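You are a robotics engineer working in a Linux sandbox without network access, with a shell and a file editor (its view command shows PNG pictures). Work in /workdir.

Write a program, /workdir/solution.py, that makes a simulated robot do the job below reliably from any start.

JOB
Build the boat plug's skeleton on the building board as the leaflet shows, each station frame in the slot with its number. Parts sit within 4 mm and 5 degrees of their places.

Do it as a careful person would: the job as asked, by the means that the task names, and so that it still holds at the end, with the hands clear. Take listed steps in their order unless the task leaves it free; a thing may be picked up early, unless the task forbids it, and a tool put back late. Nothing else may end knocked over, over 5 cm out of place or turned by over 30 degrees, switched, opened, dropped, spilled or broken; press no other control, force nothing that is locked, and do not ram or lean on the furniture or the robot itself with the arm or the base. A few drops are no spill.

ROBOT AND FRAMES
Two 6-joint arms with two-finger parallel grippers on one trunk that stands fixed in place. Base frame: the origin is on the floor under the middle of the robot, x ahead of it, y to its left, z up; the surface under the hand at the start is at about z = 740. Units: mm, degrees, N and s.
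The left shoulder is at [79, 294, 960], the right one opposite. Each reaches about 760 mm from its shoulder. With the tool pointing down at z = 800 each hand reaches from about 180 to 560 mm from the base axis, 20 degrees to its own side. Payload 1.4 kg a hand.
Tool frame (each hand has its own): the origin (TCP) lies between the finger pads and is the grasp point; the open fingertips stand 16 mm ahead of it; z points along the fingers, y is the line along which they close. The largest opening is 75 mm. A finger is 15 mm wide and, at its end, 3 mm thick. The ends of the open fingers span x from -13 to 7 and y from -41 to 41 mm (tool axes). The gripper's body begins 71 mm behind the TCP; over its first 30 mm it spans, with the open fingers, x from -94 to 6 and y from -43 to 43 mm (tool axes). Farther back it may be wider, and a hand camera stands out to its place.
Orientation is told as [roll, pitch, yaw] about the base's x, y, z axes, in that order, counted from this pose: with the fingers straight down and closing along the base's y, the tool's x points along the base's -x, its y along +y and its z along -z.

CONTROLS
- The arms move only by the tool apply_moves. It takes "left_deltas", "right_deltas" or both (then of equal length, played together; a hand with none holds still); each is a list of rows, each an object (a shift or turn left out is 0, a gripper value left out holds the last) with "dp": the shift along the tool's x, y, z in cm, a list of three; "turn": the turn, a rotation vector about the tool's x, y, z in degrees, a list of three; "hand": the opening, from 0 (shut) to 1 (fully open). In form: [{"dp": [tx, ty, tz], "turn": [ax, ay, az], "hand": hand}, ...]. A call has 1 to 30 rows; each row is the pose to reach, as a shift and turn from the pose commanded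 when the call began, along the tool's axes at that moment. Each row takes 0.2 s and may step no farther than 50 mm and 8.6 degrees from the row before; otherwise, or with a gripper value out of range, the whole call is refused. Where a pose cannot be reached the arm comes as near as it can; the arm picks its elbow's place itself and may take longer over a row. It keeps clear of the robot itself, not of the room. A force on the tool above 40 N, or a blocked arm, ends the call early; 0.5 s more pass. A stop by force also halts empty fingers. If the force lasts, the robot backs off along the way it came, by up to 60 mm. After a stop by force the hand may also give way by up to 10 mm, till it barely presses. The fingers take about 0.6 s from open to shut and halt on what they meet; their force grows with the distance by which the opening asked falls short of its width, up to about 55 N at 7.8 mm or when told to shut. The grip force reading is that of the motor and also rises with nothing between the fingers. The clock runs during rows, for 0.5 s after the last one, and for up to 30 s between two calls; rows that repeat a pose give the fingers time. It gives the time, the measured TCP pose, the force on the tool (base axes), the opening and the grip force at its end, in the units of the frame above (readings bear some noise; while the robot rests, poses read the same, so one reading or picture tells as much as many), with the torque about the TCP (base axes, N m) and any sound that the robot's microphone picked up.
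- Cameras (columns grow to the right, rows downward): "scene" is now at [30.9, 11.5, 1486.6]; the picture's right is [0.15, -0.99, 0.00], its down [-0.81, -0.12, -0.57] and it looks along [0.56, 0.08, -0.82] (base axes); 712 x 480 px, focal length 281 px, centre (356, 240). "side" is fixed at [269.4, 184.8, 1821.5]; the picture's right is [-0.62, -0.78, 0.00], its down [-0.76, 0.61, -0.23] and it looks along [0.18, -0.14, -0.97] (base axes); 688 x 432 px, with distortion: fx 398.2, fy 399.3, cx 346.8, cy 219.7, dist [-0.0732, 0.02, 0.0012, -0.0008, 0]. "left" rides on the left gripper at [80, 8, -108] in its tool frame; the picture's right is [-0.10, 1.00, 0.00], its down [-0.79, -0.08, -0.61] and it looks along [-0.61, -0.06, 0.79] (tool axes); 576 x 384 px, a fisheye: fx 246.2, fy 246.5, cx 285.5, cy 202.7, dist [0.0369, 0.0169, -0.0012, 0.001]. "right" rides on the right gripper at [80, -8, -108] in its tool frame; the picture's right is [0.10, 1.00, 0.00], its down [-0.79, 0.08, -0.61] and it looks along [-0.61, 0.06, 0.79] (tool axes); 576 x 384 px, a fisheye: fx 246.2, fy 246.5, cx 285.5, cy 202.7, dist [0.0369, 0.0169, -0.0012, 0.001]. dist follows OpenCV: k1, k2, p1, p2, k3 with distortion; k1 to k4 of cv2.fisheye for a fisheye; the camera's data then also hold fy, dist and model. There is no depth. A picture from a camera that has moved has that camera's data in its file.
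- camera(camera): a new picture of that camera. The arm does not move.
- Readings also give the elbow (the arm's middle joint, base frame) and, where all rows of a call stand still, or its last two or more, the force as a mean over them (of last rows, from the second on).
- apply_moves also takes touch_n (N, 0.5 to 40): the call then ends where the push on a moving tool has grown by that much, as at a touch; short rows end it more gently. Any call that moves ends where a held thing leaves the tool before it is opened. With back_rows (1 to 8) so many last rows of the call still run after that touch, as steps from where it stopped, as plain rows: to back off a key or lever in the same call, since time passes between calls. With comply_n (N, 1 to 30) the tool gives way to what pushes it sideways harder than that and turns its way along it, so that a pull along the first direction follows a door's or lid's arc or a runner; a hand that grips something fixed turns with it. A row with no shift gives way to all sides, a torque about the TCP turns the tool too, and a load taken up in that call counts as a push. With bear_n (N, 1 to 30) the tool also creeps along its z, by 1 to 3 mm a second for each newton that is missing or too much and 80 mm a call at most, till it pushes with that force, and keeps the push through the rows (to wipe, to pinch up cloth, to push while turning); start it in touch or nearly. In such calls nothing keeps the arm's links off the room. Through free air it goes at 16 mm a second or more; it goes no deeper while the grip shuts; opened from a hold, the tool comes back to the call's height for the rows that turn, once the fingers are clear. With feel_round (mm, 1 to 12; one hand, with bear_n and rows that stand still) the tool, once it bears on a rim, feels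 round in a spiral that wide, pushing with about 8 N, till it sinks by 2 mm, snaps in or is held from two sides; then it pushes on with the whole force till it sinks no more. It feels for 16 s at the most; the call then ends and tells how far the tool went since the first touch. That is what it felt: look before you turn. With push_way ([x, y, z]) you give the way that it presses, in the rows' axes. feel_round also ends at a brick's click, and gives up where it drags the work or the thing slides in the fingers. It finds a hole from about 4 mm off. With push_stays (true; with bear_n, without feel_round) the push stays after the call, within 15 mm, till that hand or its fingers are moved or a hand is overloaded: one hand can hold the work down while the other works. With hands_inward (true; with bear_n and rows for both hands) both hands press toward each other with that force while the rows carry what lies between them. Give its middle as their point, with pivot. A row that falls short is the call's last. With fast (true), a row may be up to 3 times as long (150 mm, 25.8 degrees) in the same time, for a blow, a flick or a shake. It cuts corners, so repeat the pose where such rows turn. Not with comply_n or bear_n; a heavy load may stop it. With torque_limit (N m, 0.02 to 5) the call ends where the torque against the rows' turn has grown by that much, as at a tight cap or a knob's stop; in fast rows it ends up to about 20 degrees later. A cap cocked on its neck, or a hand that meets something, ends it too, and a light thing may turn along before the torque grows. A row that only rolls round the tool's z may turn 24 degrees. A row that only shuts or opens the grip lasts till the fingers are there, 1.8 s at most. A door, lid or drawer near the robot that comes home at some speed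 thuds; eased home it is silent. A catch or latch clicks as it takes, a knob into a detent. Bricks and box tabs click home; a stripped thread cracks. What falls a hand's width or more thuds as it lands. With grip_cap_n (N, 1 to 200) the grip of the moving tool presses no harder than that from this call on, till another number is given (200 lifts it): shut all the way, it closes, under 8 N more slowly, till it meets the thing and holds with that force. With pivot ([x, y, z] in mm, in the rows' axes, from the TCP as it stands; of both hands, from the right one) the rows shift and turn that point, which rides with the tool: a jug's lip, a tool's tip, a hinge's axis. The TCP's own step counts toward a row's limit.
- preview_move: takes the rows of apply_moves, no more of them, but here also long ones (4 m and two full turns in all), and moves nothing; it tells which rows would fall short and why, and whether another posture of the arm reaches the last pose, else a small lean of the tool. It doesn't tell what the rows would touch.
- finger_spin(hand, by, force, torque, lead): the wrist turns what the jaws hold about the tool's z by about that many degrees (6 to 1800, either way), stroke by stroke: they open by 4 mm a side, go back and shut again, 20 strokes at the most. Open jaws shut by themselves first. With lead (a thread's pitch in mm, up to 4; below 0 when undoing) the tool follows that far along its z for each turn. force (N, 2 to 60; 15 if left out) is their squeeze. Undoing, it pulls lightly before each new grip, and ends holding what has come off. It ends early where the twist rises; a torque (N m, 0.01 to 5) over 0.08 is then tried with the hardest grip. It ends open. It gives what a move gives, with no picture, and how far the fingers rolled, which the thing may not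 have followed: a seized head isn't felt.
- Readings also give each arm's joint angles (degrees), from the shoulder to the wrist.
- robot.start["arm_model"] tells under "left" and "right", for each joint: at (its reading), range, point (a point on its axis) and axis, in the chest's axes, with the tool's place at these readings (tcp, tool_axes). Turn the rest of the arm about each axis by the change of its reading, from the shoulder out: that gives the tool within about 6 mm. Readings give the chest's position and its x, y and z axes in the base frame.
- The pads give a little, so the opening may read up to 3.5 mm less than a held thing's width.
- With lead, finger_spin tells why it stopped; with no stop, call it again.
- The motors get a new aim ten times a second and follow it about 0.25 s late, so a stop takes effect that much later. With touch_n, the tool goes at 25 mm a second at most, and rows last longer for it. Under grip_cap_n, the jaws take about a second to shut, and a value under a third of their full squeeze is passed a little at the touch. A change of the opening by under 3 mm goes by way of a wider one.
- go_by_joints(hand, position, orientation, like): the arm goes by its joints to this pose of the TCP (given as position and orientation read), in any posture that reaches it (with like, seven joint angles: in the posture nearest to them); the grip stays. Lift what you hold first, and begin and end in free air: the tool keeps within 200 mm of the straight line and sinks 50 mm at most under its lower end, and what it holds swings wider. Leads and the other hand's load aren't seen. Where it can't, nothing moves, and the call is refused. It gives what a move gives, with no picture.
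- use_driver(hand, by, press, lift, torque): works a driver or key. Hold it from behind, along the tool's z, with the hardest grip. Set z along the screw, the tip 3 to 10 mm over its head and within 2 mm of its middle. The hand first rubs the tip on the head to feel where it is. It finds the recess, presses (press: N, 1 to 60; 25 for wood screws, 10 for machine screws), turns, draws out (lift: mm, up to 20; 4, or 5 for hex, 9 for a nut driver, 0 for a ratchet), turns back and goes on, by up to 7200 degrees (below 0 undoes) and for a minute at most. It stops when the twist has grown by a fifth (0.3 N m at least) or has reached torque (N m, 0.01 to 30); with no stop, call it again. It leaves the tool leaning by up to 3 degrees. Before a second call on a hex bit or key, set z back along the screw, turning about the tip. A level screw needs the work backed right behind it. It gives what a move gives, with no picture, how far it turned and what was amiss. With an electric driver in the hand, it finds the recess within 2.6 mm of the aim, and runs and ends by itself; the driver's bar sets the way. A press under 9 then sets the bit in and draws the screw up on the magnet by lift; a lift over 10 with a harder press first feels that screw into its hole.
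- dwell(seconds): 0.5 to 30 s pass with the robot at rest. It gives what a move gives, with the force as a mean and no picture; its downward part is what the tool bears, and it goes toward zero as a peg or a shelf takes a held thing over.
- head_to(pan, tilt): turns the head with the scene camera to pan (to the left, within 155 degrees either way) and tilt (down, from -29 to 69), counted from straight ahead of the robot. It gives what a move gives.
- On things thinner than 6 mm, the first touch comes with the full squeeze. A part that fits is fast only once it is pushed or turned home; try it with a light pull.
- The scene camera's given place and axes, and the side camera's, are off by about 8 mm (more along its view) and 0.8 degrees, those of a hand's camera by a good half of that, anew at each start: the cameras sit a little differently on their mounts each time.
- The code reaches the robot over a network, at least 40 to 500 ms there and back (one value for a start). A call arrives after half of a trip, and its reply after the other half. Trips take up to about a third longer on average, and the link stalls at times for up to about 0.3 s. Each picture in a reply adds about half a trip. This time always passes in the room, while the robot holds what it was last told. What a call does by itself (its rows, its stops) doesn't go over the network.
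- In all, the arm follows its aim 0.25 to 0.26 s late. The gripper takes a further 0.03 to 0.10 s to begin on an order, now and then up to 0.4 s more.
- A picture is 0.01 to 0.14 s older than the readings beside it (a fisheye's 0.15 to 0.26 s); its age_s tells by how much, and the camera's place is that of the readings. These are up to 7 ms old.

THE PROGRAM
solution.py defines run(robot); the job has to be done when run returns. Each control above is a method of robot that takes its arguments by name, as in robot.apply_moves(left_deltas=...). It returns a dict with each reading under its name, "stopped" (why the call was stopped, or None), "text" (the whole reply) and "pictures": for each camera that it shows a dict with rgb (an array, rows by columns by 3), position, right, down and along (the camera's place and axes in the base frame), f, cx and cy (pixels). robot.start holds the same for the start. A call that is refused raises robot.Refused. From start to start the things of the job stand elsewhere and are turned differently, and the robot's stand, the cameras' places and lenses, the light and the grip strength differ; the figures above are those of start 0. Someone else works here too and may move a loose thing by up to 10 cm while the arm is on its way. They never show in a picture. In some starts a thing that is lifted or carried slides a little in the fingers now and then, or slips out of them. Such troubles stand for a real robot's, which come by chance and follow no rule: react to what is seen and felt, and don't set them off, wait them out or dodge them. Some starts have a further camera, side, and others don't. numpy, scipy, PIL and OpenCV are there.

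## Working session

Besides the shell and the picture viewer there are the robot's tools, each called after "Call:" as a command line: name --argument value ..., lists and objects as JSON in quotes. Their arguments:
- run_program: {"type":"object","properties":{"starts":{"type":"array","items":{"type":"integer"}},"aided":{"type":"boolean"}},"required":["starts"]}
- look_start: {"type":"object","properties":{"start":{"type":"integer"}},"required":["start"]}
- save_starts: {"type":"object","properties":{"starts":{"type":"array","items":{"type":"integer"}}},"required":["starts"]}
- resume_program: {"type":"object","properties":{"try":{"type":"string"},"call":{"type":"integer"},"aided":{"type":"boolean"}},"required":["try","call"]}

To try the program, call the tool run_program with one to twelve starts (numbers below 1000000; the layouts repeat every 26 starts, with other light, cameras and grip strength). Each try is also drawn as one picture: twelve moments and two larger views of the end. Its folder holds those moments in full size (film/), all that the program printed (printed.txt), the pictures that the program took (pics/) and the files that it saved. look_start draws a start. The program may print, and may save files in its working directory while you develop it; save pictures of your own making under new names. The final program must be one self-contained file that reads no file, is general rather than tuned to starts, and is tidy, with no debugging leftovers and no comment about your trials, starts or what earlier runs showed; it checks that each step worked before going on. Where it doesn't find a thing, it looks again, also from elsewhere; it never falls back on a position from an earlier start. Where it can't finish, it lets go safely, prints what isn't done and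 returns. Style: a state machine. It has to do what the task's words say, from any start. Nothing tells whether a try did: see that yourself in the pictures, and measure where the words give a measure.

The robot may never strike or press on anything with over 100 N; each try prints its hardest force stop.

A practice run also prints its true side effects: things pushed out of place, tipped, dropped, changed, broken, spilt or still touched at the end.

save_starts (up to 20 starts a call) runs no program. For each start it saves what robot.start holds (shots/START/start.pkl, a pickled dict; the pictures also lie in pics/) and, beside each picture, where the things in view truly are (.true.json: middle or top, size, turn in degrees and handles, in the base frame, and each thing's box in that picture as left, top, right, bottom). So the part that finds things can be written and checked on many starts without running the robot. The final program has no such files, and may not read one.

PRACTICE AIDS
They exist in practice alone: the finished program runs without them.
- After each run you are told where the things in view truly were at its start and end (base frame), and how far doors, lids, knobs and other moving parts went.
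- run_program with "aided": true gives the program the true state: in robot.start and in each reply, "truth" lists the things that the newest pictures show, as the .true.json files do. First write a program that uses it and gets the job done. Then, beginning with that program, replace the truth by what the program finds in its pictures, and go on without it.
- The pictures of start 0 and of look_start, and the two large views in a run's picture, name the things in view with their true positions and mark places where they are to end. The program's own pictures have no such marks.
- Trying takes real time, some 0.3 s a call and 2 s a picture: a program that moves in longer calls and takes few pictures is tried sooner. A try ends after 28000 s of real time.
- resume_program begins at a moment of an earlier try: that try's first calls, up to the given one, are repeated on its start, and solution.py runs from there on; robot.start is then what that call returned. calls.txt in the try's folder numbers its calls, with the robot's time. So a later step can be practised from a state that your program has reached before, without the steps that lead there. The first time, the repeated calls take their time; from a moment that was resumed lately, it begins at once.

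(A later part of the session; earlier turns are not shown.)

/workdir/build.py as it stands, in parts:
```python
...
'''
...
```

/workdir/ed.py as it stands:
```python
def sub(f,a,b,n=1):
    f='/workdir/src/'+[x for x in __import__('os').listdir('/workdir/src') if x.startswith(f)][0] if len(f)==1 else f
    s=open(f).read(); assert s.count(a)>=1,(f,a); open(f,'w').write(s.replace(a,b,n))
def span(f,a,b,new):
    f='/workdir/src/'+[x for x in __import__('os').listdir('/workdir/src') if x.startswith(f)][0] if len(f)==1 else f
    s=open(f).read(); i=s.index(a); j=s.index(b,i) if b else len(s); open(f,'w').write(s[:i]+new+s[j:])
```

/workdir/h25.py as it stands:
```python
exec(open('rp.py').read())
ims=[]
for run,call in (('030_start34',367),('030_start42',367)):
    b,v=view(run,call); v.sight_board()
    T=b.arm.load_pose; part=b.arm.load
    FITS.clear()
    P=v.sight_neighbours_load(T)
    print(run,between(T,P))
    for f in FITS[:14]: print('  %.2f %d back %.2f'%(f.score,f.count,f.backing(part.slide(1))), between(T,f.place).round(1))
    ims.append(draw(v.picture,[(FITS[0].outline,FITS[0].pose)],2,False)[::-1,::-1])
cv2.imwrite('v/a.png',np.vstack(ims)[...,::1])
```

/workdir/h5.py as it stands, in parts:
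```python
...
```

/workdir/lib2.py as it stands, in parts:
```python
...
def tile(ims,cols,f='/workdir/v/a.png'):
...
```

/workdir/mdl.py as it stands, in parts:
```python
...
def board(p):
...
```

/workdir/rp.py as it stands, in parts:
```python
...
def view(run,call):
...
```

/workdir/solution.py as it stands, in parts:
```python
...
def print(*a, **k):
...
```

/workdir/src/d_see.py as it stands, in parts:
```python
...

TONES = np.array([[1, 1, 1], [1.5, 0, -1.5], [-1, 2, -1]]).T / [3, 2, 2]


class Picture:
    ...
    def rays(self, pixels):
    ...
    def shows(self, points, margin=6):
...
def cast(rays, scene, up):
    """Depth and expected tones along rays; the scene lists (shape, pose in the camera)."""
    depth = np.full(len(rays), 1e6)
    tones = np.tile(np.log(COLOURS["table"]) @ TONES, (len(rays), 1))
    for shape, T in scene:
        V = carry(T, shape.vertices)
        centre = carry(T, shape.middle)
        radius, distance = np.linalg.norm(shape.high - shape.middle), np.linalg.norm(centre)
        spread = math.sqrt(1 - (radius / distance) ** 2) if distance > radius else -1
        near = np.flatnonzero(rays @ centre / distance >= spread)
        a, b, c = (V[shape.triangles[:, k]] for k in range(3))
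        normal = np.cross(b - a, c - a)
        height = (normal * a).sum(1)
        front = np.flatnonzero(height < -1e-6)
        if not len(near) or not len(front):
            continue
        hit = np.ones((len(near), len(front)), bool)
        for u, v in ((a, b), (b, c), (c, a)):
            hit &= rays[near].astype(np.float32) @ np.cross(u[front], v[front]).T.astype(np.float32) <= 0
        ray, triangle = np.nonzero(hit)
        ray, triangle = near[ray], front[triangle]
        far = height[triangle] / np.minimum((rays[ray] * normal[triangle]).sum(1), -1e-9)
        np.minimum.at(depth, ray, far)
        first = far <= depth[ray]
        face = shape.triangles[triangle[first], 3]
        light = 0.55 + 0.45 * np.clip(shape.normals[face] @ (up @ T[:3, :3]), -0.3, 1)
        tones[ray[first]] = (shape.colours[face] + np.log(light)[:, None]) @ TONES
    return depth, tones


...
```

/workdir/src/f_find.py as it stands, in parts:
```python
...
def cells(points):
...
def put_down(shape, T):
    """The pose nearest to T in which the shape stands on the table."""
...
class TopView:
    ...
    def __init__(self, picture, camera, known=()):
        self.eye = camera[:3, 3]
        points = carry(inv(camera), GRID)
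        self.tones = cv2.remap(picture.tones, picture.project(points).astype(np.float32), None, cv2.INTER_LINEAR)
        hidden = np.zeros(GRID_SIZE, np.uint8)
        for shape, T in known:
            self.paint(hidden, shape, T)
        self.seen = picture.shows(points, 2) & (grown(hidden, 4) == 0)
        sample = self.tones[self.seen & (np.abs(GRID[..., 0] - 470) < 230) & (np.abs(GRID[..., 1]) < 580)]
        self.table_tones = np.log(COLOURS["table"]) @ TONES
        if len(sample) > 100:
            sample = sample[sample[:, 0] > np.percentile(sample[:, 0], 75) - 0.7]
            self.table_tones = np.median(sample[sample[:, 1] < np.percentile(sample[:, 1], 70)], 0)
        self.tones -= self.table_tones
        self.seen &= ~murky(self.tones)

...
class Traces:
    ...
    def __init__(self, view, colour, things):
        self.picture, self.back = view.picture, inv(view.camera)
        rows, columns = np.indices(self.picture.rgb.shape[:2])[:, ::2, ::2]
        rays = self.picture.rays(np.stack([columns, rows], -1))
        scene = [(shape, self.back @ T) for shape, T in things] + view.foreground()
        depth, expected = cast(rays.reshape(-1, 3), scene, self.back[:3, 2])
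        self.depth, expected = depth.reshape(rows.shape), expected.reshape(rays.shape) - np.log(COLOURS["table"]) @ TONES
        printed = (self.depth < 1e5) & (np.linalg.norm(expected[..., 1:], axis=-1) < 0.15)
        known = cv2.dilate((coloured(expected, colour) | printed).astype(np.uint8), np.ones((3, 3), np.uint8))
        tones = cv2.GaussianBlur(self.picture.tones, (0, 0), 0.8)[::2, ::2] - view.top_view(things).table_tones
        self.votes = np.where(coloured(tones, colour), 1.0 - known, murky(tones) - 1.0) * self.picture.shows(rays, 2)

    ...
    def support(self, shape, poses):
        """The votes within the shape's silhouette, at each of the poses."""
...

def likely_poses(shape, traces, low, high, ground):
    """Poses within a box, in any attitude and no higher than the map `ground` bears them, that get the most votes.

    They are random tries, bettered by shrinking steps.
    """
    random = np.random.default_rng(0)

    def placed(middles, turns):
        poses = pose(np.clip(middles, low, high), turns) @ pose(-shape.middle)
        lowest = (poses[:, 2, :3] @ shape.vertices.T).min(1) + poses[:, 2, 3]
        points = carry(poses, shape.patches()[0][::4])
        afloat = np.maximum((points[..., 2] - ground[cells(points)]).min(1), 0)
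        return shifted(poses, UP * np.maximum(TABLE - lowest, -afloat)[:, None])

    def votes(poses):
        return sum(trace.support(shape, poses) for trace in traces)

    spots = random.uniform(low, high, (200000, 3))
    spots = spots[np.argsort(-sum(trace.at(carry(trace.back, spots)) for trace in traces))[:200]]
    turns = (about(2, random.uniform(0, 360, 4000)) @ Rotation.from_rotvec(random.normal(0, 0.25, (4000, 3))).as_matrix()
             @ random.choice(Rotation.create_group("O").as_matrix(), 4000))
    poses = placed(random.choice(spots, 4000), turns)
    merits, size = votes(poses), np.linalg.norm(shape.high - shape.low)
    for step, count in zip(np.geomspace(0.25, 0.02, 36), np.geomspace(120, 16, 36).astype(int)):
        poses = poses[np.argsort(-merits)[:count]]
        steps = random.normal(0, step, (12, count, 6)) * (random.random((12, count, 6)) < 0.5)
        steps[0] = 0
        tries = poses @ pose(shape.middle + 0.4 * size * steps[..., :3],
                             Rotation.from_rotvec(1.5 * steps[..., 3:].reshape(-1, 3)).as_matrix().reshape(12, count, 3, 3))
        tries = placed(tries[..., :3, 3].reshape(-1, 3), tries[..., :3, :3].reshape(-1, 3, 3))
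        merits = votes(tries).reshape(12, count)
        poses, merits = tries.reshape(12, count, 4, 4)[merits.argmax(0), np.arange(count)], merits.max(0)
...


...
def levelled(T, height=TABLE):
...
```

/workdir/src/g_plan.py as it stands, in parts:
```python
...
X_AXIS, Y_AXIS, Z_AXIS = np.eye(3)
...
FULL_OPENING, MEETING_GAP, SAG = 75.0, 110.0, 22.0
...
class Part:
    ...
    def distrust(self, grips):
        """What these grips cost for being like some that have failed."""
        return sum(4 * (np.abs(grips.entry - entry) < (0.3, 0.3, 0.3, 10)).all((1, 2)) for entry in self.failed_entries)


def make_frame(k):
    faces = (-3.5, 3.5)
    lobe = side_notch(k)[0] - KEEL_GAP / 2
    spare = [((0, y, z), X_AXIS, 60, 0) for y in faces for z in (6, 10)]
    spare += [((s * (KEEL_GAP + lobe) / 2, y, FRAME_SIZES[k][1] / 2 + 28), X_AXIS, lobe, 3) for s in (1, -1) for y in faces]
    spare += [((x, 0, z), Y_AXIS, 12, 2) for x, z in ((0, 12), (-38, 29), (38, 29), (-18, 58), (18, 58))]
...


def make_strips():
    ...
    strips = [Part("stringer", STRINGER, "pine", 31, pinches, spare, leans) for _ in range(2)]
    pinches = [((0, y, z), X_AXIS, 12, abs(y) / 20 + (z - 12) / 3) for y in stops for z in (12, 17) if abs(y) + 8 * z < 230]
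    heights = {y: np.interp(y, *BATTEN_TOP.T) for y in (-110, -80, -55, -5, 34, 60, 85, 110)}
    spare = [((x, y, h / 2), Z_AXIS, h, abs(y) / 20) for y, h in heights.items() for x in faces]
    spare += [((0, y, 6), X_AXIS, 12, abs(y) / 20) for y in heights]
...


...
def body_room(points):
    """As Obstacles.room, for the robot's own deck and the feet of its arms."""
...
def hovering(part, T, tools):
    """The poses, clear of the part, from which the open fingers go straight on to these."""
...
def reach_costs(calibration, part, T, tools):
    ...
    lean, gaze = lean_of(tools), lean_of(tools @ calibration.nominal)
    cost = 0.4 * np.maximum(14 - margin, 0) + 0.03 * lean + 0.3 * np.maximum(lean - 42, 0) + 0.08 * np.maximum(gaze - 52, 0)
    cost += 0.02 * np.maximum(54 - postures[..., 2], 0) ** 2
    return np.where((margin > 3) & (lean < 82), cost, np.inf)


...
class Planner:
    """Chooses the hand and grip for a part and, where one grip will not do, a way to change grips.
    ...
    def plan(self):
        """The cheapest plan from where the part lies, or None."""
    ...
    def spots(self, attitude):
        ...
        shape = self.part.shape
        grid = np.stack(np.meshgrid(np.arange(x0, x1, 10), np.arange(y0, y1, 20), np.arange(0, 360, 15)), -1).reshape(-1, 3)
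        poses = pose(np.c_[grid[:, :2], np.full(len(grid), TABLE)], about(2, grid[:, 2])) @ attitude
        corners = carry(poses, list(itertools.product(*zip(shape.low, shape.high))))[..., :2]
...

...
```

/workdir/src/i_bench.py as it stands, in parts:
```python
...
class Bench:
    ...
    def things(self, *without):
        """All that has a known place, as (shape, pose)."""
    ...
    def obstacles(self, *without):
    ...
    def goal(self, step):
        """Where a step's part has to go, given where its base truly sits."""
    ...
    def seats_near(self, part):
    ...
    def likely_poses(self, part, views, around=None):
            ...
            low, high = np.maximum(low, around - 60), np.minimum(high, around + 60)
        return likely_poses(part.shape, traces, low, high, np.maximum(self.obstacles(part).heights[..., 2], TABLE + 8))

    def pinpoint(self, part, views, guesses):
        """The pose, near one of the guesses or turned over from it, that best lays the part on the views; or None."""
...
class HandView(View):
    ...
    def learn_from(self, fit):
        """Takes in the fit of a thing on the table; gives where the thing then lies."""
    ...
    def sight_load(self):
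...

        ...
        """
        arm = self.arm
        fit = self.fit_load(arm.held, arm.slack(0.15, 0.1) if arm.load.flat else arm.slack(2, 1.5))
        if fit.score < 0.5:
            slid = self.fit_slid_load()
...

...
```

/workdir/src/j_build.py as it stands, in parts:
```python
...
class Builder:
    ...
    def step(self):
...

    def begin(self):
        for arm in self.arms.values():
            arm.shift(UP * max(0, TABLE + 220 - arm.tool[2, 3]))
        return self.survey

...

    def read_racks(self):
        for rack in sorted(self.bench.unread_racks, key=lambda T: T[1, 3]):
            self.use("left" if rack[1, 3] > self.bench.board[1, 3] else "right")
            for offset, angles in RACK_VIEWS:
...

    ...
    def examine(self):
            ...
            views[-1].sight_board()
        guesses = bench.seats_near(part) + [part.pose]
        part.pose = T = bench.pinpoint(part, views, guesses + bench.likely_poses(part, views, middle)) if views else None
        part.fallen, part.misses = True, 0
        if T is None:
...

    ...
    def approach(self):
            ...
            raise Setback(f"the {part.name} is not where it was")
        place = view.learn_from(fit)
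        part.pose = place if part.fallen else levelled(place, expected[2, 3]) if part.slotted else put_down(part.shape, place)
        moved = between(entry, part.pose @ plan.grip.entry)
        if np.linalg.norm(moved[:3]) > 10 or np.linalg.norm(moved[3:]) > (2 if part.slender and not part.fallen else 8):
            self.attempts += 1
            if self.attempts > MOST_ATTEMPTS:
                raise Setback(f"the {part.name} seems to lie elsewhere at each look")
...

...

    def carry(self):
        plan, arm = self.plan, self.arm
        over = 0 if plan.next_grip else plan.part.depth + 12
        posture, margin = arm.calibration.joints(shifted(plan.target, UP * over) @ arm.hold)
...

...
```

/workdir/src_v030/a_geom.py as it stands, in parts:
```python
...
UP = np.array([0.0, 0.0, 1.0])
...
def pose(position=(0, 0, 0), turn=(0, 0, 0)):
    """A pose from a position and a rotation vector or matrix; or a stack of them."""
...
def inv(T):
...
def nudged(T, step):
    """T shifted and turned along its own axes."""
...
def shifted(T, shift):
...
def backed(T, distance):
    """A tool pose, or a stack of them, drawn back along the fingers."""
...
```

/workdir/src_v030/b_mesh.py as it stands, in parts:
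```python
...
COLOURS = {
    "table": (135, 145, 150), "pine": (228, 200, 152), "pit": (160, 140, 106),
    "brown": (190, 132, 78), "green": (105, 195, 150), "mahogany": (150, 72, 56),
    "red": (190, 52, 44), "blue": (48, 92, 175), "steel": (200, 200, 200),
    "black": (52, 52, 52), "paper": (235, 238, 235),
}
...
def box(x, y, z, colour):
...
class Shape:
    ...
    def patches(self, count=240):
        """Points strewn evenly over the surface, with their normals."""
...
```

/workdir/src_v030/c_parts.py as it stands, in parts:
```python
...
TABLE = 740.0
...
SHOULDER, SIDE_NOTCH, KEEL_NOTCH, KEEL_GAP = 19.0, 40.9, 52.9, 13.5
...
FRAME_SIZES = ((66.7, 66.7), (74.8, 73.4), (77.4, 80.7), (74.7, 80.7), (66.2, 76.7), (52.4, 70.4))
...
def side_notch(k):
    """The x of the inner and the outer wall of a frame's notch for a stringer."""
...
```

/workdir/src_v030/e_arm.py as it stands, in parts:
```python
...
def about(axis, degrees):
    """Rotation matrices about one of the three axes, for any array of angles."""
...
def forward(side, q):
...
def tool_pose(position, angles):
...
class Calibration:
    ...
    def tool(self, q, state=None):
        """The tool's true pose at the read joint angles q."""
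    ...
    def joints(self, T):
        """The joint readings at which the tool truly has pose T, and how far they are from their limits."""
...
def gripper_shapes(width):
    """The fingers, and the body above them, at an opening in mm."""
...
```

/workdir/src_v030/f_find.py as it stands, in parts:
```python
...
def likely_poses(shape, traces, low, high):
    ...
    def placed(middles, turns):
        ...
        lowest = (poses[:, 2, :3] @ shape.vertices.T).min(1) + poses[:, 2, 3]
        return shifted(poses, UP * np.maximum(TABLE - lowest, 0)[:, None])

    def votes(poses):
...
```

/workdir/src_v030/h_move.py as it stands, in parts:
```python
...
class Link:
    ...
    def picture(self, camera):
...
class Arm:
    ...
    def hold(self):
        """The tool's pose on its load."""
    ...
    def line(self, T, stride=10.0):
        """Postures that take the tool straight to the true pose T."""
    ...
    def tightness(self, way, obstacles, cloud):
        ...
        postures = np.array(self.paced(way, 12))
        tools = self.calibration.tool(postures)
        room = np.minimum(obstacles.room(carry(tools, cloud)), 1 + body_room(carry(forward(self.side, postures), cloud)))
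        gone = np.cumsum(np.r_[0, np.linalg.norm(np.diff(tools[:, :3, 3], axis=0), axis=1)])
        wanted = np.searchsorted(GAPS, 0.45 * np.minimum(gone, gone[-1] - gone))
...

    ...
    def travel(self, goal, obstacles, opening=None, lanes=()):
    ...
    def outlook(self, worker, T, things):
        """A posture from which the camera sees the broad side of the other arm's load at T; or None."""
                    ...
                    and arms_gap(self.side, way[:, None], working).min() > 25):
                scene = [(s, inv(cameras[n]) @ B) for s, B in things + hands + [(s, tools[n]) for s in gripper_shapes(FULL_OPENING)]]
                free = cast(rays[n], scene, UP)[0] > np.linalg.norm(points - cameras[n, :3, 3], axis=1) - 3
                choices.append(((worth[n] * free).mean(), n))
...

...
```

```bash
cd /workdir; cat > e37.py <<'E'
exec(open('ed.py').read())
sub('f','''def likely_poses(shape, traces, low, high, ground):
    """Poses within a box, in any attitude and no higher than the map `ground` bears them, that get the most votes.

    They are random tries, bettered by shrinking steps.
    """''','''def likely_poses(shape, traces, low, high, ceiling):
    """Poses, in any attitude, that get the most votes within a box and under the height map `ceiling`.

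    They are random tries, bettered by shrinking steps.
    """''')
sub('f','''        points = carry(poses, shape.patches()[0][::4])
        afloat = np.maximum((points[..., 2] - ground[cells(points)]).min(1), 0)
        return shifted(poses, UP * np.maximum(TABLE - lowest, -afloat)[:, None])
''','''        return shifted(poses, UP * np.maximum(TABLE - lowest, 0)[:, None])
''')
sub('f','''        return sum(trace.support(shape, poses) for trace in traces)
''','''        points = carry(poses, shape.patches()[0][::4])
        borne = points[..., 2].mean(1) < ceiling[cells(points)].max(1)
        return borne * sum(trace.support(shape, poses) for trace in traces)
''')
sub('f','''    spots = random.uniform(low, high, (200000, 3))
''','''    spots = random.uniform(low, high, (200000, 3))
    spots = spots[spots[:, 2] < ceiling[cells(spots)]]
''')
sub('i','''        return likely_poses(part.shape, traces, low, high, np.maximum(self.obstacles(part).heights[..., 2], TABLE + 8))''','''        ground = np.maximum(self.obstacles(part).heights[..., 2], TABLE)
        return likely_poses(part.shape, traces, low, high, ground + min(part.shape.high[2], 55))''')
E
python3 e37.py; timeout 300 python3 -u h28.py 2>&1 | cut -c1-170 | head -14
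```

```text
030_start43 stringer 0 [] [[319.0, 0.0, 747.0], [320.0, -2.0, 761.0]] 6.8
  was  330.15, -129.01,  761.95]), 030_start28 frame 3 16 [array([ 331., -129.,  762.])] [] 6.5
  was 398.62, 147.  , 761.82]), ar 030_start28 rudder 16 [array([399., 147., 762.])] [[408.0, 144.0, 761.0], [408.0, 144.0, 761.0]] 6.7
  was 501.48, 398.98, 780.64]), ar 030_start32 frame 6 16 [array([501., 399., 780.])] [] 7.2
  was 262.33, 102.99, 750.15]), ar 030_start32 stringer 2 [array([262., 116., 751.])] [[319.0, 50.0, 747.0], [256.0, 97.0, 747.0]] 7.1
  was 486.45, 338.21, 780.42]), ar 030_start34 frame 6 16 [array([486., 338., 782.])] [] 8.7
  was 261.25,  -1.54, 760.56]), ar 030_start34 stringer 1 [array([262.,  32., 751.])] [[319.0, 0.0, 747.0], [264.0, 11.0, 747.0]] 10.1
  was  502.62, -402.44,  779.77]), 030_start37 frame 1 16 [array([ 501., -402.,  782.])] [] 9.8
  was  343.46, -281.27,  779.75]), 030_start37 frame 5 16 [array([ 344., -281.,  779.])] [] 10.2
  was 354.86, 183.02, 749.2 ]), ar 030_start37 rudder 16 [array([355., 183., 749.])] [[348.0, 190.0, 746.0], [348.0, 190.0, 746.0]] 9.8
  was  300.69, -383.1 ,  765.12]), 030_start38 bow block 16 [array([ 300., -385.,  764.])] [] 10.1
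  was  308.49, -238.8 ,  774.49]), 030_start39 frame 1 16 [array([ 309., -240.,  774.])] [] 9.2
  was  497.68, -393.89,  789.29]), 030_start39 frame 3 16 [array([ 498., -394.,  789.])] [] 9.1
  was  488.19, -294.43,  796.22]), 030_start39 frame 5 16 [array([ 488., -295.,  796.])] [] 9.2
```

```bash
cd /workdir; python3 - <<'E'
exec(open('ed.py').read())
sub('i','''        ground = np.maximum(self.obstacles(part).heights[..., 2], TABLE)
        return likely_poses(part.shape, traces, low, high, ground + min(part.shape.high[2], 55))''','''        return likely_poses(part.shape, traces, low, high, np.maximum(self.obstacles(part).heights[..., 2], TABLE) + 50)''')
E
timeout 120 python3 -u h28.py 2>&1 | cut -c1-170 | head -7; cat src/a_geom.py src/b_mesh.py src/c_parts.py
```

```text
030_start43 stringer 0 [] [[319.0, 0.0, 747.0], [320.0, -2.0, 761.0]] 10.7
  was  330.15, -129.01,  761.95]), 030_start28 frame 3 16 [array([ 328., -128.,  762.])] [] 9.9
  was 398.62, 147.  , 761.82]), ar 030_start28 rudder 16 [array([399., 148., 763.])] [[408.0, 144.0, 761.0], [408.0, 144.0, 761.0]] 10.6
  was 501.48, 398.98, 780.64]), ar 030_start32 frame 6 16 [array([501., 399., 782.])] [] 10.8
  was 262.33, 102.99, 750.15]), ar 030_start32 stringer 3 [array([262., 123., 757.])] [[319.0, 50.0, 747.0], [256.0, 97.0, 747.0]] 10.1
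  was 486.45, 338.21, 780.42]), ar 030_start34 frame 6 16 [array([487., 339., 780.])] [] 8.3
  was 261.25,  -1.54, 760.56]), ar 030_start34 stringer 6 [array([263.,   9., 762.])] [[319.0, 0.0, 747.0], [264.0, 11.0, 747.0]] 8.4
import contextlib
import copy
import dataclasses
import functools
import itertools
import math

import cv2
import numpy as np
from scipy.optimize import linear_sum_assignment
from scipy.spatial import cKDTree
from scipy.spatial.transform import Rotation

# ---------------------------------------------------------------------------
# Poses (4 x 4 matrices, mm and degrees)
# ---------------------------------------------------------------------------

DOWN = np.diag([-1.0, 1.0, -1.0])
UP = np.array([0.0, 0.0, 1.0])
SAME = np.eye(4)


def unit(v):
    return v / (np.linalg.norm(v, axis=-1, keepdims=True) + 1e-12)


def rot(vector):
    return cv2.Rodrigues(np.radians(np.asarray(vector, float)))[0]


def rotvec(matrix):
    return np.degrees(Rotation.from_matrix(matrix[:3, :3]).as_rotvec())


def pose(position=(0, 0, 0), turn=(0, 0, 0)):
    """A pose from a position and a rotation vector or matrix; or a stack of them."""
    T = np.zeros(np.shape(position)[:-1] + (4, 4))
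    T[..., :3, :3] = rot(turn) if np.ndim(turn) == 1 else turn
    T[..., :3, 3] = position
    T[..., 3, 3] = 1
    return T


def inv(T):
    return np.linalg.inv(T)


def carry(T, points):
    """Points moved by a pose, or by each of a stack of poses."""
    moved = np.asarray(points, float) @ np.swapaxes(T[..., :3, :3], -1, -2)
    return moved + (T[:3, 3] if T.ndim == 2 else T[..., None, :3, 3])


def nudged(T, step):
    """T shifted and turned along its own axes."""
    return T @ pose(step[:3], step[3:])


def between(A, B):
    """The step, along A's axes, that nudges A to B."""
    D = inv(A) @ B
    return np.r_[D[:3, 3], rotvec(D)]


def shifted(T, shift):
    return pose(shift) @ T


def backed(T, distance):
    """A tool pose, or a stack of them, drawn back along the fingers."""
    return T @ pose(-UP * np.asarray(distance, float)[..., None])


def yaw_of(T):
    return math.degrees(math.atan2(T[1, 0] - T[0, 1], T[0, 0] + T[1, 1]))


def tilt_of(T):
    return math.degrees(math.acos(np.clip(T[2, 2], -1, 1)))


# ---------------------------------------------------------------------------
# Solids
# ---------------------------------------------------------------------------

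COLOURS = {
    "table": (135, 145, 150), "pine": (228, 200, 152), "pit": (160, 140, 106),
    "brown": (190, 132, 78), "green": (105, 195, 150), "mahogany": (150, 72, 56),
    "red": (190, 52, 44), "blue": (48, 92, 175), "steel": (200, 200, 200),
    "black": (52, 52, 52), "paper": (235, 238, 235),
}


def triangulate(points):
    """Ear clipping of a flat polygon; gives triples of indices."""
    normal = np.cross(points, np.roll(points, -1, 0)).sum(0)
    left, triangles = list(range(len(points))), []
    while len(left) > 3:
        for k in range(len(left)):
            ear = [left[k - 1], left[k], left[(k + 1) % len(left)]]
            a, b, c = points[ear]
            rest = points[[i for i in left if i not in ear]]
            inside = np.all([np.cross(v - u, rest - u) @ normal > -1e-6
                             for u, v in ((a, b), (b, c), (c, a))], 0)
            if np.cross(b - a, c - b) @ normal > 0 and not inside.any():
                break
        triangles.append(ear)
        left.pop(k)
    return triangles + [left]


def box(x, y, z, colour):
    return [[(x[0], y[0], h), (x[1], y[0], h), (x[1], y[1], h), (x[0], y[1], h)] for h in z], colour


def plate(outline, across, thickness, colour):
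    """An upright plate; `across` is the axis (0 or 1) of its thickness."""
    return [[(t, u, z) if across == 0 else (u, t, z) for u, z in outline]
            for t in (-thickness / 2, thickness / 2)], colour


class Shape:
    """A union of solids, each a stack of rings with a colour."""

    def __init__(self, solids):
        vertices, faces, colours = [], [], []
        for rings, colour in solids:
            rings = np.array(rings, float)
            area = np.cross(rings[0], np.roll(rings[0], -1, 0)).sum(0)
            if area @ (rings[1] - rings[0]).mean(0) < 0:
                rings = rings[:, ::-1]
            index = len(vertices) + np.arange(rings[..., 0].size).reshape(rings.shape[:2])
            vertices += list(rings.reshape(-1, 3))
            own = [list(index[0, ::-1]), list(index[-1])]
            for a, b in zip(index, index[1:]):
                own += [[a[k - 1], a[k], b[k], b[k - 1]] for k in range(len(a))]
            faces += own
            colours += [np.log(COLOURS[colour])] * len(own)
        self.vertices = V = np.array(vertices)
        self.normals = unit(np.array([np.cross(V[f], np.roll(V[f], -1, 0)).sum(0) for f in faces]))
        self.anchors = np.array([V[f].mean(0) for f in faces])
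        self.colours = np.array(colours)
        triangles, sides = [], {}
        for n, f in enumerate(faces):
            parts = triangulate(V[f]) if len(f) > 4 else [(0, 1, 2), (0, 2, 3)][:len(f) - 2]
            triangles += [[f[i] for i in t] + [n] for t in parts]
            for k in range(len(f)):
                sides.setdefault(tuple(sorted((f[k - 1], f[k]))), []).append(n)
        self.triangles = np.array(triangles)
        self.edges = np.array([[*ends, *pair] for ends, pair in sides.items()])
        self.sharp = (self.normals[self.edges[:, 2]] * self.normals[self.edges[:, 3]]).sum(1) < 0.8
        self.low, self.high = V.min(0), V.max(0)
        self.middle = (self.low + self.high) / 2

    @functools.lru_cache(None)
    def patches(self, count=240):
        """Points strewn evenly over the surface, with their normals."""
        a, b, c = (self.vertices[self.triangles[:, k]] for k in range(3))
        areas = np.linalg.norm(np.cross(b - a, c - a), axis=1).cumsum()
        n = np.searchsorted(areas, (np.arange(count) + 0.5) / count * areas[-1])
        u, v = np.sort(np.outer(np.arange(count), (0.7549, 0.5698)) % 1).T[..., None]
        return a[n] * u + b[n] * (v - u) + c[n] * (1 - v), self.normals[self.triangles[n, 3]]

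    @functools.lru_cache(None)
    def cloud(self, spacing):
        """Points on the surface, about so far apart."""
        points = [self.vertices]
        for a, b, c in self.vertices[self.triangles[:, :3]]:
            n = 1 + int(max(np.linalg.norm([b - a, c - b, a - c], axis=1)) / spacing)
            i, j = np.triu_indices(n + 1)
            points.append(a + np.outer(i, b - a) / n + np.outer(j - i, c - a) / n)
        points = np.concatenate(points)
        first = np.unique(np.round(points / spacing) @ (1e8, 1e4, 1), return_index=True)[1]
        return points[np.union1d(first, np.arange(len(self.vertices)))]


# ---------------------------------------------------------------------------
# The kit. Each part's own axes are those of the board when it is in its place: y runs from
# the bow to the stern, z is up, and the origin lies in the middle of the part's foot.
# ---------------------------------------------------------------------------

TABLE = 740.0
SLOT_FLOOR, BOARD_TOP = 17.6, 34.3
RACK_FLOOR, RACK_TOP, RACK_PITCH = 9.0, 23.3, 50.0
SHOULDER, SIDE_NOTCH, KEEL_NOTCH, KEEL_GAP = 19.0, 40.9, 52.9, 13.5
STATIONS = 135.0 - 54.0 * np.arange(6)
FRAME_SIZES = ((66.7, 66.7), (74.8, 73.4), (77.4, 80.7), (74.7, 80.7), (66.2, 76.7), (52.4, 70.4))
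BOW_POCKET, STERN_POCKET = -185.0, 183.0
FIN_PINS, RUDDER_PINS, PIN_HEIGHT = (-25.0, 15.0), (134.6, 152.5), 12.0
STRINGER_BEND = 9.55e-4
BATTEN_TOP = np.array([(-166.5, 14), (-48.5, 28), (41, 28), (121.5, 14), (166.5, 14)])


def hull_section(half_width, height, angles):
    """Points (x, z) of the superellipse that all sections of the hull follow."""
    power = 2 / 2.54
    return np.c_[half_width * np.sign(np.cos(angles)) * np.abs(np.cos(angles)) ** power,
                 SHOULDER + (height - SHOULDER) * np.abs(np.sin(angles)) ** power]


def side_notch(k):
    """The x of the inner and the outer wall of a frame's notch for a stringer."""
    from_widest = abs(STATIONS[k] - 27)
    middle, gap = 56.65 - 9.6e-4 * from_widest ** 2, 13.8 + 0.026 * from_widest
    return middle - gap / 2, middle + gap / 2


def frame_shape(k):
    (half_width, height), walls = FRAME_SIZES[k], side_notch(k)
    keel, inner, outer = (math.acos((x / half_width) ** 1.27) for x in (KEEL_GAP / 2, *walls))
    half = [(30, 0), (30, SHOULDER), *hull_section(half_width, height, np.linspace(0, outer, 5)),
            (walls[1], SIDE_NOTCH), (walls[0], SIDE_NOTCH),
            *hull_section(half_width, height, np.linspace(inner, keel, 5)), (KEEL_GAP / 2, KEEL_NOTCH)]
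    return Shape([plate(half + [(-x, z) for x, z in half[::-1]], 1, 12, "brown")])


def block_shape(sections, tenon):
    rings = [[(x, y, z) for x, z in hull_section(half_width, height, np.linspace(0, math.pi, 15))]
             for y, half_width, height in sections]
    return Shape([(rings, "green"), box((-tenon[0], tenon[0]), (-tenon[1], tenon[1]), (0, SHOULDER), "green")])


def stringer_shape():
    return Shape([([[(x - STRINGER_BEND * y * y, y, z) for x, z in ((-6.15, 0), (6.15, 0), (6.15, 14), (-6.15, 14))]
                    for y in np.linspace(-165.4, 165.4, 13)], "pine")])


def batten_shape():
    profile = [(166.5, 0), (-166.5, 0), *BATTEN_TOP]
    corners = np.arange(6) * math.pi / 3
    pins = [([[(2.6 * math.cos(a), y + 2.6 * math.sin(a), z) for a in corners] for z in (foot, foot + PIN_HEIGHT)],
             "steel") for places, foot in ((FIN_PINS, 28), (RUDDER_PINS, 14)) for y in places]
    return Shape([plate(profile, 0, 12, "mahogany")] + pins)


def blade_shape(half_length, top_front, height, colour):
    outline = [(half_length, 0), (-half_length, 0), (-half_length, 13.7), (top_front, height), (half_length, height)]
    return Shape([plate(outline, 0, 12, colour)])


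def board_shape():
    wall, levels = 41.9, (SLOT_FLOOR, BOARD_TOP)
    solids = [box((-74.8, 74.4), (-234.7, 234.7), (0, SLOT_FLOOR), "pine"),
              box((-40, 40), (-217, 213), (1, SLOT_FLOOR + 0.05), "pit")]
    holes = [(BOW_POCKET, 17.4, 14.35), *((y, 6.32, 30.25) for y in STATIONS[::-1]), (STERN_POCKET, 15.45, 25.3)]
    reached = -219
    for y, half_length, half_width in holes:
        along = (y - half_length, y + half_length)
        solids += [box((-wall, wall), (reached, along[0]), levels, "pine"),
                   box((-wall, -half_width), along, levels, "pine"), box((half_width, wall), along, levels, "pine")]
        reached = along[1]
    return Shape(solids + [box((-wall, wall), (reached, 215), levels, "pine")])


BOARD = board_shape()
RACK = Shape([box((-54.9, 54.9), (-74.8, 74.8), (0, 8.4), "pit"), box((-41.7, 41.7), (-70.5, 70.5), (8.4, RACK_TOP), "pit")])
FULL_RACK = Shape([box((-55, 55), (-75, 75), (0, 12), "pit"),
                   plate([(70, 25), (70, 55), (40, 82), (-40, 82), (-70, 55), (-70, 25)], 1, 112, "brown")])
RACK_SLOTS = [pose((0, y, RACK_FLOOR)) for y in (-RACK_PITCH, 0, RACK_PITCH)]
LEAFLET = Shape([plate([(0, 0), (134, 265), (137, 264), (3, 0)], 1, 420, "paper")])
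FRAMES = [frame_shape(k) for k in range(6)]
STERN = block_shape(((-15.1, 57.1, 67), (15.1, 49.9, 62)), (25, 15))
BOW = block_shape(((17, 36.9, 67.2), (0.3, 30.1, 64.4), (-16.5, 21.1, 58.6), (-33.2, 9.9, 49.6)), (13.8, 17))
STRINGER, BATTEN = stringer_shape(), batten_shape()
FIN, RUDDER = blade_shape(35.9, -11.9, 55, "red"), blade_shape(18.9, -2.7, 42, "blue")
```

```bash
cd /workdir; python3 build.py final; awk 'length>120{print FILENAME": "FNR": "length}' src/*.py; python3 - <<'E'
import re,ast,collections
s=open('solution.py').read()
names=collections.Counter(re.findall(r'[A-Za-z_]\w*',s))
t=ast.parse(s)
for n in ast.walk(t):
    if isinstance(n,(ast.FunctionDef,ast.ClassDef)) and names[n.name]<2: print('unused def',n.name)
    if isinstance(n,ast.Name) and isinstance(n.ctx,ast.Store) and names[n.id]<2: print('unused name',n.id)
    if isinstance(n,ast.Attribute) and isinstance(n.ctx,ast.Store) and names[n.attr]<2: print('unused attr',n.attr)
    if isinstance(n,ast.FunctionDef):
        used={x.id for x in ast.walk(n) if isinstance(x,ast.Name) and isinstance(x.ctx,ast.Load)}
        for x in ast.walk(n):
            if isinstance(x,ast.Name) and isinstance(x.ctx,ast.Store) and x.id not in used and x.id!='_': print('local unused',n.name,x.id)
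        for a in n.args.args:
            if a.arg not in used and a.arg!='self': print('arg unused',n.name,a.arg)
E
grep -n "source" src/*.py | cut -c1-150
```

```text
2466 lines
src/c_parts.py: 80: 125
src/f_find.py: 130: 121
src/f_find.py: 170: 121
src/f_find.py: 179: 124
src/g_plan.py: 100: 124
src/g_plan.py: 113: 124
src/g_plan.py: 209: 124
src/g_plan.py: 298: 124
src/g_plan.py: 310: 122
src/h_move.py: 123: 124
src/h_move.py: 233: 121
src/h_move.py: 253: 122
src/h_move.py: 272: 133
src/i_bench.py: 64: 123
src/j_build.py: 54: 121
src/j_build.py: 66: 124
src/j_build.py: 199: 121
src/j_build.py: 258: 121
src/j_build.py: 267: 126
src/j_build.py: 308: 124
unused def __len__
unused def __getitem__
arg unused doubt T
src/d_see.py:118:        points, tangents, self.source = [], [], []
src/d_see.py:131:            self.source.append(np.c_[np.full(len(edge), n), ends[edge], share])
src/d_see.py:132:        P, tangent, source = map(np.concatenate, (points, tangents, self.source))
src/d_see.py:134:        P, tangent, source = P[keep], tangent[keep], source[keep]
src/d_see.py:151:        self.points, self.step, self.source = carry(inv(T), P), step[keep], source[keep]
```

```bash
cd /workdir; cat > e38.py <<'E'
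exec(open('ed.py').read())
sub('a','import contextlib\n','''"""Builds the boat plug's skeleton on the building board.

The program knows the kit's shapes and fits them to the edges in its pictures. The board serves as
the gauge for both arms. `Builder`, at the end of the file, is the state machine that does the job.
"""

import contextlib
''')
sub('d','''        points, tangents, self.source = [], [], []
        for n, (shape, B) in enumerate(bodies):''','''        points, tangents = [], []
        for shape, B in bodies:''')
sub('d','''            self.source.append(np.c_[np.full(len(edge), n), ends[edge], share])
        P, tangent, source = map(np.concatenate, (points, tangents, self.source))
        keep = picture.shows(P)
        P, tangent, source = P[keep], tangent[keep], source[keep]
''','''        P, tangent = np.concatenate(points), np.concatenate(tangents)
        keep = picture.shows(P)
        P, tangent = P[keep], tangent[keep]
''')
sub('d','''        self.points, self.step, self.source = carry(inv(T), P), step[keep], source[keep]
        self.picture = picture
''','''        self.picture, self.points, self.step = picture, carry(inv(T), P), step[keep]
''')
sub('c','''(0, 8.4), "pit"), box((-41.7''','''(0, 8.4), "pit"),
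              box((-41.7''')
sub('f','''        depth, expected = cast(rays.reshape(-1, 3), scene, self.back[:3, 2])
        self.depth, expected = depth.reshape(rows.shape), expected.reshape(rays.shape) - np.log(COLOURS["table"]) @ TONES
''','''        depth, expected = cast(rays.reshape(-1, 3), scene, self.back[:3, 2])
        self.depth, expected = depth.reshape(rows.shape), expected.reshape(rays.shape) - TABLE_TONES
''')
sub('f','''self.table_tones = np.log(COLOURS["table"]) @ TONES''','''self.table_tones = TABLE_TONES''')
sub('d','''np.tile(np.log(COLOURS["table"]) @ TONES, (len(rays), 1))''','''np.tile(TABLE_TONES, (len(rays), 1))''')
sub('d','''.T / [3, 2, 2]
''','''.T / [3, 2, 2]
TABLE_TONES = np.log(COLOURS["table"]) @ TONES
''')
sub('f','''    turns = (about(2, random.uniform(0, 360, 4000)) @ Rotation.from_rotvec(random.normal(0, 0.25, (4000, 3))).as_matrix()
             @ random.choice(Rotation.create_group("O").as_matrix(), 4000))
''','''    tilts = Rotation.from_rotvec(random.normal(0, 0.25, (4000, 3))).as_matrix()
    sides_up = random.choice(Rotation.create_group("O").as_matrix(), 4000)
    turns = about(2, random.uniform(0, 360, 4000)) @ tilts @ sides_up
''')
sub('f','''        tries = poses @ pose(shape.middle + 0.4 * size * steps[..., :3],
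                             Rotation.from_rotvec(1.5 * steps[..., 3:].reshape(-1, 3)).as_matrix().reshape(12, count, 3, 3))
''','''        turns = Rotation.from_rotvec(1.5 * steps[..., 3:].reshape(-1, 3)).as_matrix().reshape(12, count, 3, 3)
        tries = poses @ pose(shape.middle + 0.4 * size * steps[..., :3], turns)
''')
sub('g','''        return sum(4 * (np.abs(grips.entry - entry) < (0.3, 0.3, 0.3, 10)).all((1, 2)) for entry in self.failed_entries)
''','''        near = (0.3, 0.3, 0.3, 10)
        return sum(4 * (np.abs(grips.entry - entry) < near).all((1, 2)) for entry in self.failed_entries)
''')
sub('g','''    lobe = side_notch(k)[0] - KEEL_GAP / 2
''','''    lobe, lobe_height = side_notch(k)[0] - KEEL_GAP / 2, FRAME_SIZES[k][1] / 2 + 28
''')
sub('g','y, FRAME_SIZES[k][1] / 2 + 28), X_AXIS','y, lobe_height), X_AXIS')
sub('g','''    pinches = [((0, y, z), X_AXIS, 12, abs(y) / 20 + (z - 12) / 3) for y in stops for z in (12, 17) if abs(y) + 8 * z < 230]
''','''    pinches = [((0, y, z), X_AXIS, 12, abs(y) / 20 + (z - 12) / 3)
               for y in stops for z in (12, 17) if abs(y) + 8 * z < 230]
''')
sub('g','''    cost = 0.4 * np.maximum(14 - margin, 0) + 0.03 * lean + 0.3 * np.maximum(lean - 42, 0) + 0.08 * np.maximum(gaze - 52, 0)
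    cost += 0.02 * np.maximum(54 - postures[..., 2], 0) ** 2
''','''    cost = 0.4 * np.maximum(14 - margin, 0) + 0.02 * np.maximum(54 - postures[..., 2], 0) ** 2
    cost += 0.03 * lean + 0.3 * np.maximum(lean - 42, 0) + 0.08 * np.maximum(gaze - 52, 0)
''')
sub('g','''        grid = np.stack(np.meshgrid(np.arange(x0, x1, 10), np.arange(y0, y1, 20), np.arange(0, 360, 15)), -1).reshape(-1, 3)
''','''        axes = np.arange(x0, x1, 10), np.arange(y0, y1, 20), np.arange(0, 360, 15)
        grid = np.stack(np.meshgrid(*axes), -1).reshape(-1, 3)
''')
sub('h','''                scene = [(s, inv(cameras[n]) @ B) for s, B in things + hands + [(s, tools[n]) for s in gripper_shapes(FULL_OPENING)]]
''','''                own_hand = [(s, tools[n]) for s in gripper_shapes(FULL_OPENING)]
                scene = [(s, inv(cameras[n]) @ B) for s, B in things + hands + own_hand]
''')
sub('j','''        part.pose = place if part.fallen else levelled(place, expected[2, 3]) if part.slotted else put_down(part.shape, place)
''','''        if part.slotted:
            part.pose = levelled(place, expected[2, 3])
        else:
            part.pose = place if part.fallen else put_down(part.shape, place)
''')
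sub('j','''    def begin(self):
''','''    def begin(self):
        """Raises both hands clear of the things on the table."""
''')
sub('j','''    def read_racks(self):
''','''    def read_racks(self):
        """Learns which frame stands in which slot of the racks."""
''')
sub('j','''    def carry(self):
''','''    def carry(self):
        """Takes the load to where the plan has it go."""
''')
E
python3 e38.py; for x in $(awk 'length>120{print FILENAME":"FNR}' src/*.py); do sed -n "${x#*:}p" ${x%:*}; done; grep -n "slotted" src/*.py | cut -c1-170
```

```text
        facing = np.round(grips.hold[:, :3, 1] * 0.8) @ (1, 3, 9) + 27 * np.round(grips.hold[:, :3, 2] * 1.3) @ (1, 5, 25)
        postures, margins = self.calibration.joints(np.array([nudged(here, step * k / count) for k in range(1, count + 1)]))
        room = np.minimum(obstacles.room(carry(tools, cloud)), 1 + body_room(carry(forward(self.side, postures), cloud)))
        draws = np.random.default_rng(0).uniform((-330, -150, 80, -20, -35, -100), (30, 330, 230, 20, 15, 50), (20000, 6))
        return [T for T in seats if np.linalg.norm(carry(T, part.shape.middle) - carry(part.pose, part.shape.middle)) < 25]
        T = tool_pose(thing[:3, 3] + np.multiply(offset, (1, arm.side, 1)), np.multiply(angles, (arm.side, 1, arm.side)))
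        return Planner(calibrations, part, bench.goal(step), step is self.step, bench.obstacles(part, *without), bench.area)
        part.pose = T = bench.pinpoint(part, views, guesses + bench.likely_poses(part, views, middle)) if views else None
        arm.travel(arm.calibration.joints(hovering(part, expected, entry))[0], self.bench.obstacles(), plan.grip.opening)
        taker.travel(taker.calibration.joints(backed(T @ grip.entry, MEETING_GAP))[0], self.bench.obstacles(), grip.opening)
src/g_plan.py:83:        self.pose, self.slotted, self.seated, self.fallen = None, False, False, False
src/g_plan.py:271:        if not part.slotted and (part.flat or not part.fallen):
src/h_move.py:177:            self.load.pose, self.load.slotted, self.load.fallen = None, False, True
src/i_bench.py:41:        return [part for part in self.parts if not part.seated and not part.slotted
src/i_bench.py:58:                step.filled, part.seated, part.slotted, part.fallen = part, True, False, False
src/i_bench.py:366:            unknown[k].pose, unknown[k].slotted = place @ slot, True
src/j_build.py:265:            part.pose, part.slotted, part.misses = None, False, part.misses + 1
src/j_build.py:269:        if part.slotted:
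src/j_build.py:287:        part.pose, part.slotted, part.fallen, part.misses = None, False, False, 0
src/j_build.py:391:        part.slotted = final
src/j_build.py:405:                part.slotted = False
```

```bash
cd /workdir; cat > e39.py <<'E'
exec(open('ed.py').read())
sub('j','''        place = view.learn_from(fit)
        if part.slotted:
            part.pose = levelled(place, expected[2, 3])
        else:
            part.pose = place if part.fallen else put_down(part.shape, place)
''','''        part.pose = view.learn_from(fit)
        if not part.fallen:
            part.pose = levelled(part.pose, expected[2, 3]) if part.slotted else put_down(part.shape, part.pose)
''')
sub('g','''        facing = np.round(grips.hold[:, :3, 1] * 0.8) @ (1, 3, 9) + 27 * np.round(grips.hold[:, :3, 2] * 1.3) @ (1, 5, 25)
''','''        closing, pointing = grips.hold[:, :3, 1], grips.hold[:, :3, 2]
        facing = np.round(closing * 0.8) @ (1, 3, 9) + 27 * np.round(pointing * 1.3) @ (1, 5, 25)
''')
sub('h','''        postures, margins = self.calibration.joints(np.array([nudged(here, step * k / count) for k in range(1, count + 1)]))
''','''        tools = np.array([nudged(here, step * k / count) for k in range(1, count + 1)])
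        postures, margins = self.calibration.joints(tools)
''')
sub('h','''        tools = self.calibration.tool(postures)
        room = np.minimum(obstacles.room(carry(tools, cloud)), 1 + body_room(carry(forward(self.side, postures), cloud)))
''','''        tools, as_read = self.calibration.tool(postures), forward(self.side, postures)
        room = np.minimum(obstacles.room(carry(tools, cloud)), 1 + body_room(carry(as_read, cloud)))
''')
sub('h','''        draws = np.random.default_rng(0).uniform((-330, -150, 80, -20, -35, -100), (30, 330, 230, 20, 15, 50), (20000, 6))
        draws *= (1, self.side, 1, self.side, 1, self.side)
''','''        low, high = (-330, -150, 80, -20, -35, -100), (30, 330, 230, 20, 15, 50)
        draws = np.random.default_rng(0).uniform(low, high, (20000, 6)) * np.tile((1, self.side), 3)
''')
sub('i','''        return [T for T in seats if np.linalg.norm(carry(T, part.shape.middle) - carry(part.pose, part.shape.middle)) < 25]
''','''        return [T for T in seats if np.linalg.norm(carry(T - part.pose, part.shape.middle)) < 25]
''')
sub('j','''        arm = self.arm
        T = tool_pose(thing[:3, 3] + np.multiply(offset, (1, arm.side, 1)), np.multiply(angles, (arm.side, 1, arm.side)))
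''','''        arm, side = self.arm, self.arm.side
        T = tool_pose(thing[:3, 3] + np.multiply(offset, (1, side, 1)), np.multiply(angles, (side, 1, side)))
''')
sub('j','''        return Planner(calibrations, part, bench.goal(step), step is self.step, bench.obstacles(part, *without), bench.area)
''','''        obstacles = bench.obstacles(part, *without)
        return Planner(calibrations, part, bench.goal(step), step is self.step, obstacles, bench.area)
''')
sub('j','''        guesses = bench.seats_near(part) + [part.pose]
        part.pose = T = bench.pinpoint(part, views, guesses + bench.likely_poses(part, views, middle)) if views else None
''','''        guesses = bench.seats_near(part) + [part.pose] + bench.likely_poses(part, views, middle) if views else []
        part.pose = T = bench.pinpoint(part, views, guesses)
''')
sub('j','''        arm.travel(arm.calibration.joints(hovering(part, expected, entry))[0], self.bench.obstacles(), plan.grip.opening)
''','''        posture, _ = arm.calibration.joints(hovering(part, expected, entry))
        arm.travel(posture, self.bench.obstacles(), plan.grip.opening)
''')
sub('j','''        taker.travel(taker.calibration.joints(backed(T @ grip.entry, MEETING_GAP))[0], self.bench.obstacles(), grip.opening)
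''','''        posture, _ = taker.calibration.joints(backed(T @ grip.entry, MEETING_GAP))
        taker.travel(posture, self.bench.obstacles(), grip.opening)
''')
E
python3 e39.py; python3 build.py final; awk 'length>120{print FILENAME": "FNR": "length}' src/*.py; timeout 100 python3 -u h28.py 2>&1 | cut -c1-170 | head -2; python3 h25.py | grep start; python3 h5.py 030_start39 2>&1 | tail -5 | cut -c1-150; cat > h29.py <<'E'
exec(open('rp.py').read())
b,v=view('030_start42',367)
print(b.watcher.outlook(b.arm,shifted(b.plan.target,UP*31),b.bench.things()), b.watcher.line(shifted(b.watcher.tool,UP*20))[-1], b.bench.seats_near(b.bench.parts[2]), b.bench.pinpoint(b.bench.parts[2],[],[]))
E
python3 h29.py
```

```text
2486 lines
030_start43 stringer 0 [] [[319.0, 0.0, 747.0], [320.0, -2.0, 761.0]] 10.3
  was  330.15, -129.01,  761.95]), 030_start28 frame 3 16 [array([ 328., -129.,  763.])] [] 10.0
030_start34 [-0.22 -0.62  1.03  0.02  0.27 -0.  ]
030_start42 [ 0.23 -0.6   0.66  0.01  0.33 -0.16]
030_start39 493 5 bow:16R>16R/150 bow:1>1/63 ste:8>8/50 f1:21>21/49 f1:21R>21R/151 f1:7>7/104 f2:4>4/64 f3:5>5/70 f3:7>7/57 f4:8>8/51 f5:2>2/64 f5:4>4
[ 29.03  21.35 104.48  16.27  95.4   25.51] [ 29.17  19.84 101.4   21.32  94.94  25.21] [] None
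```

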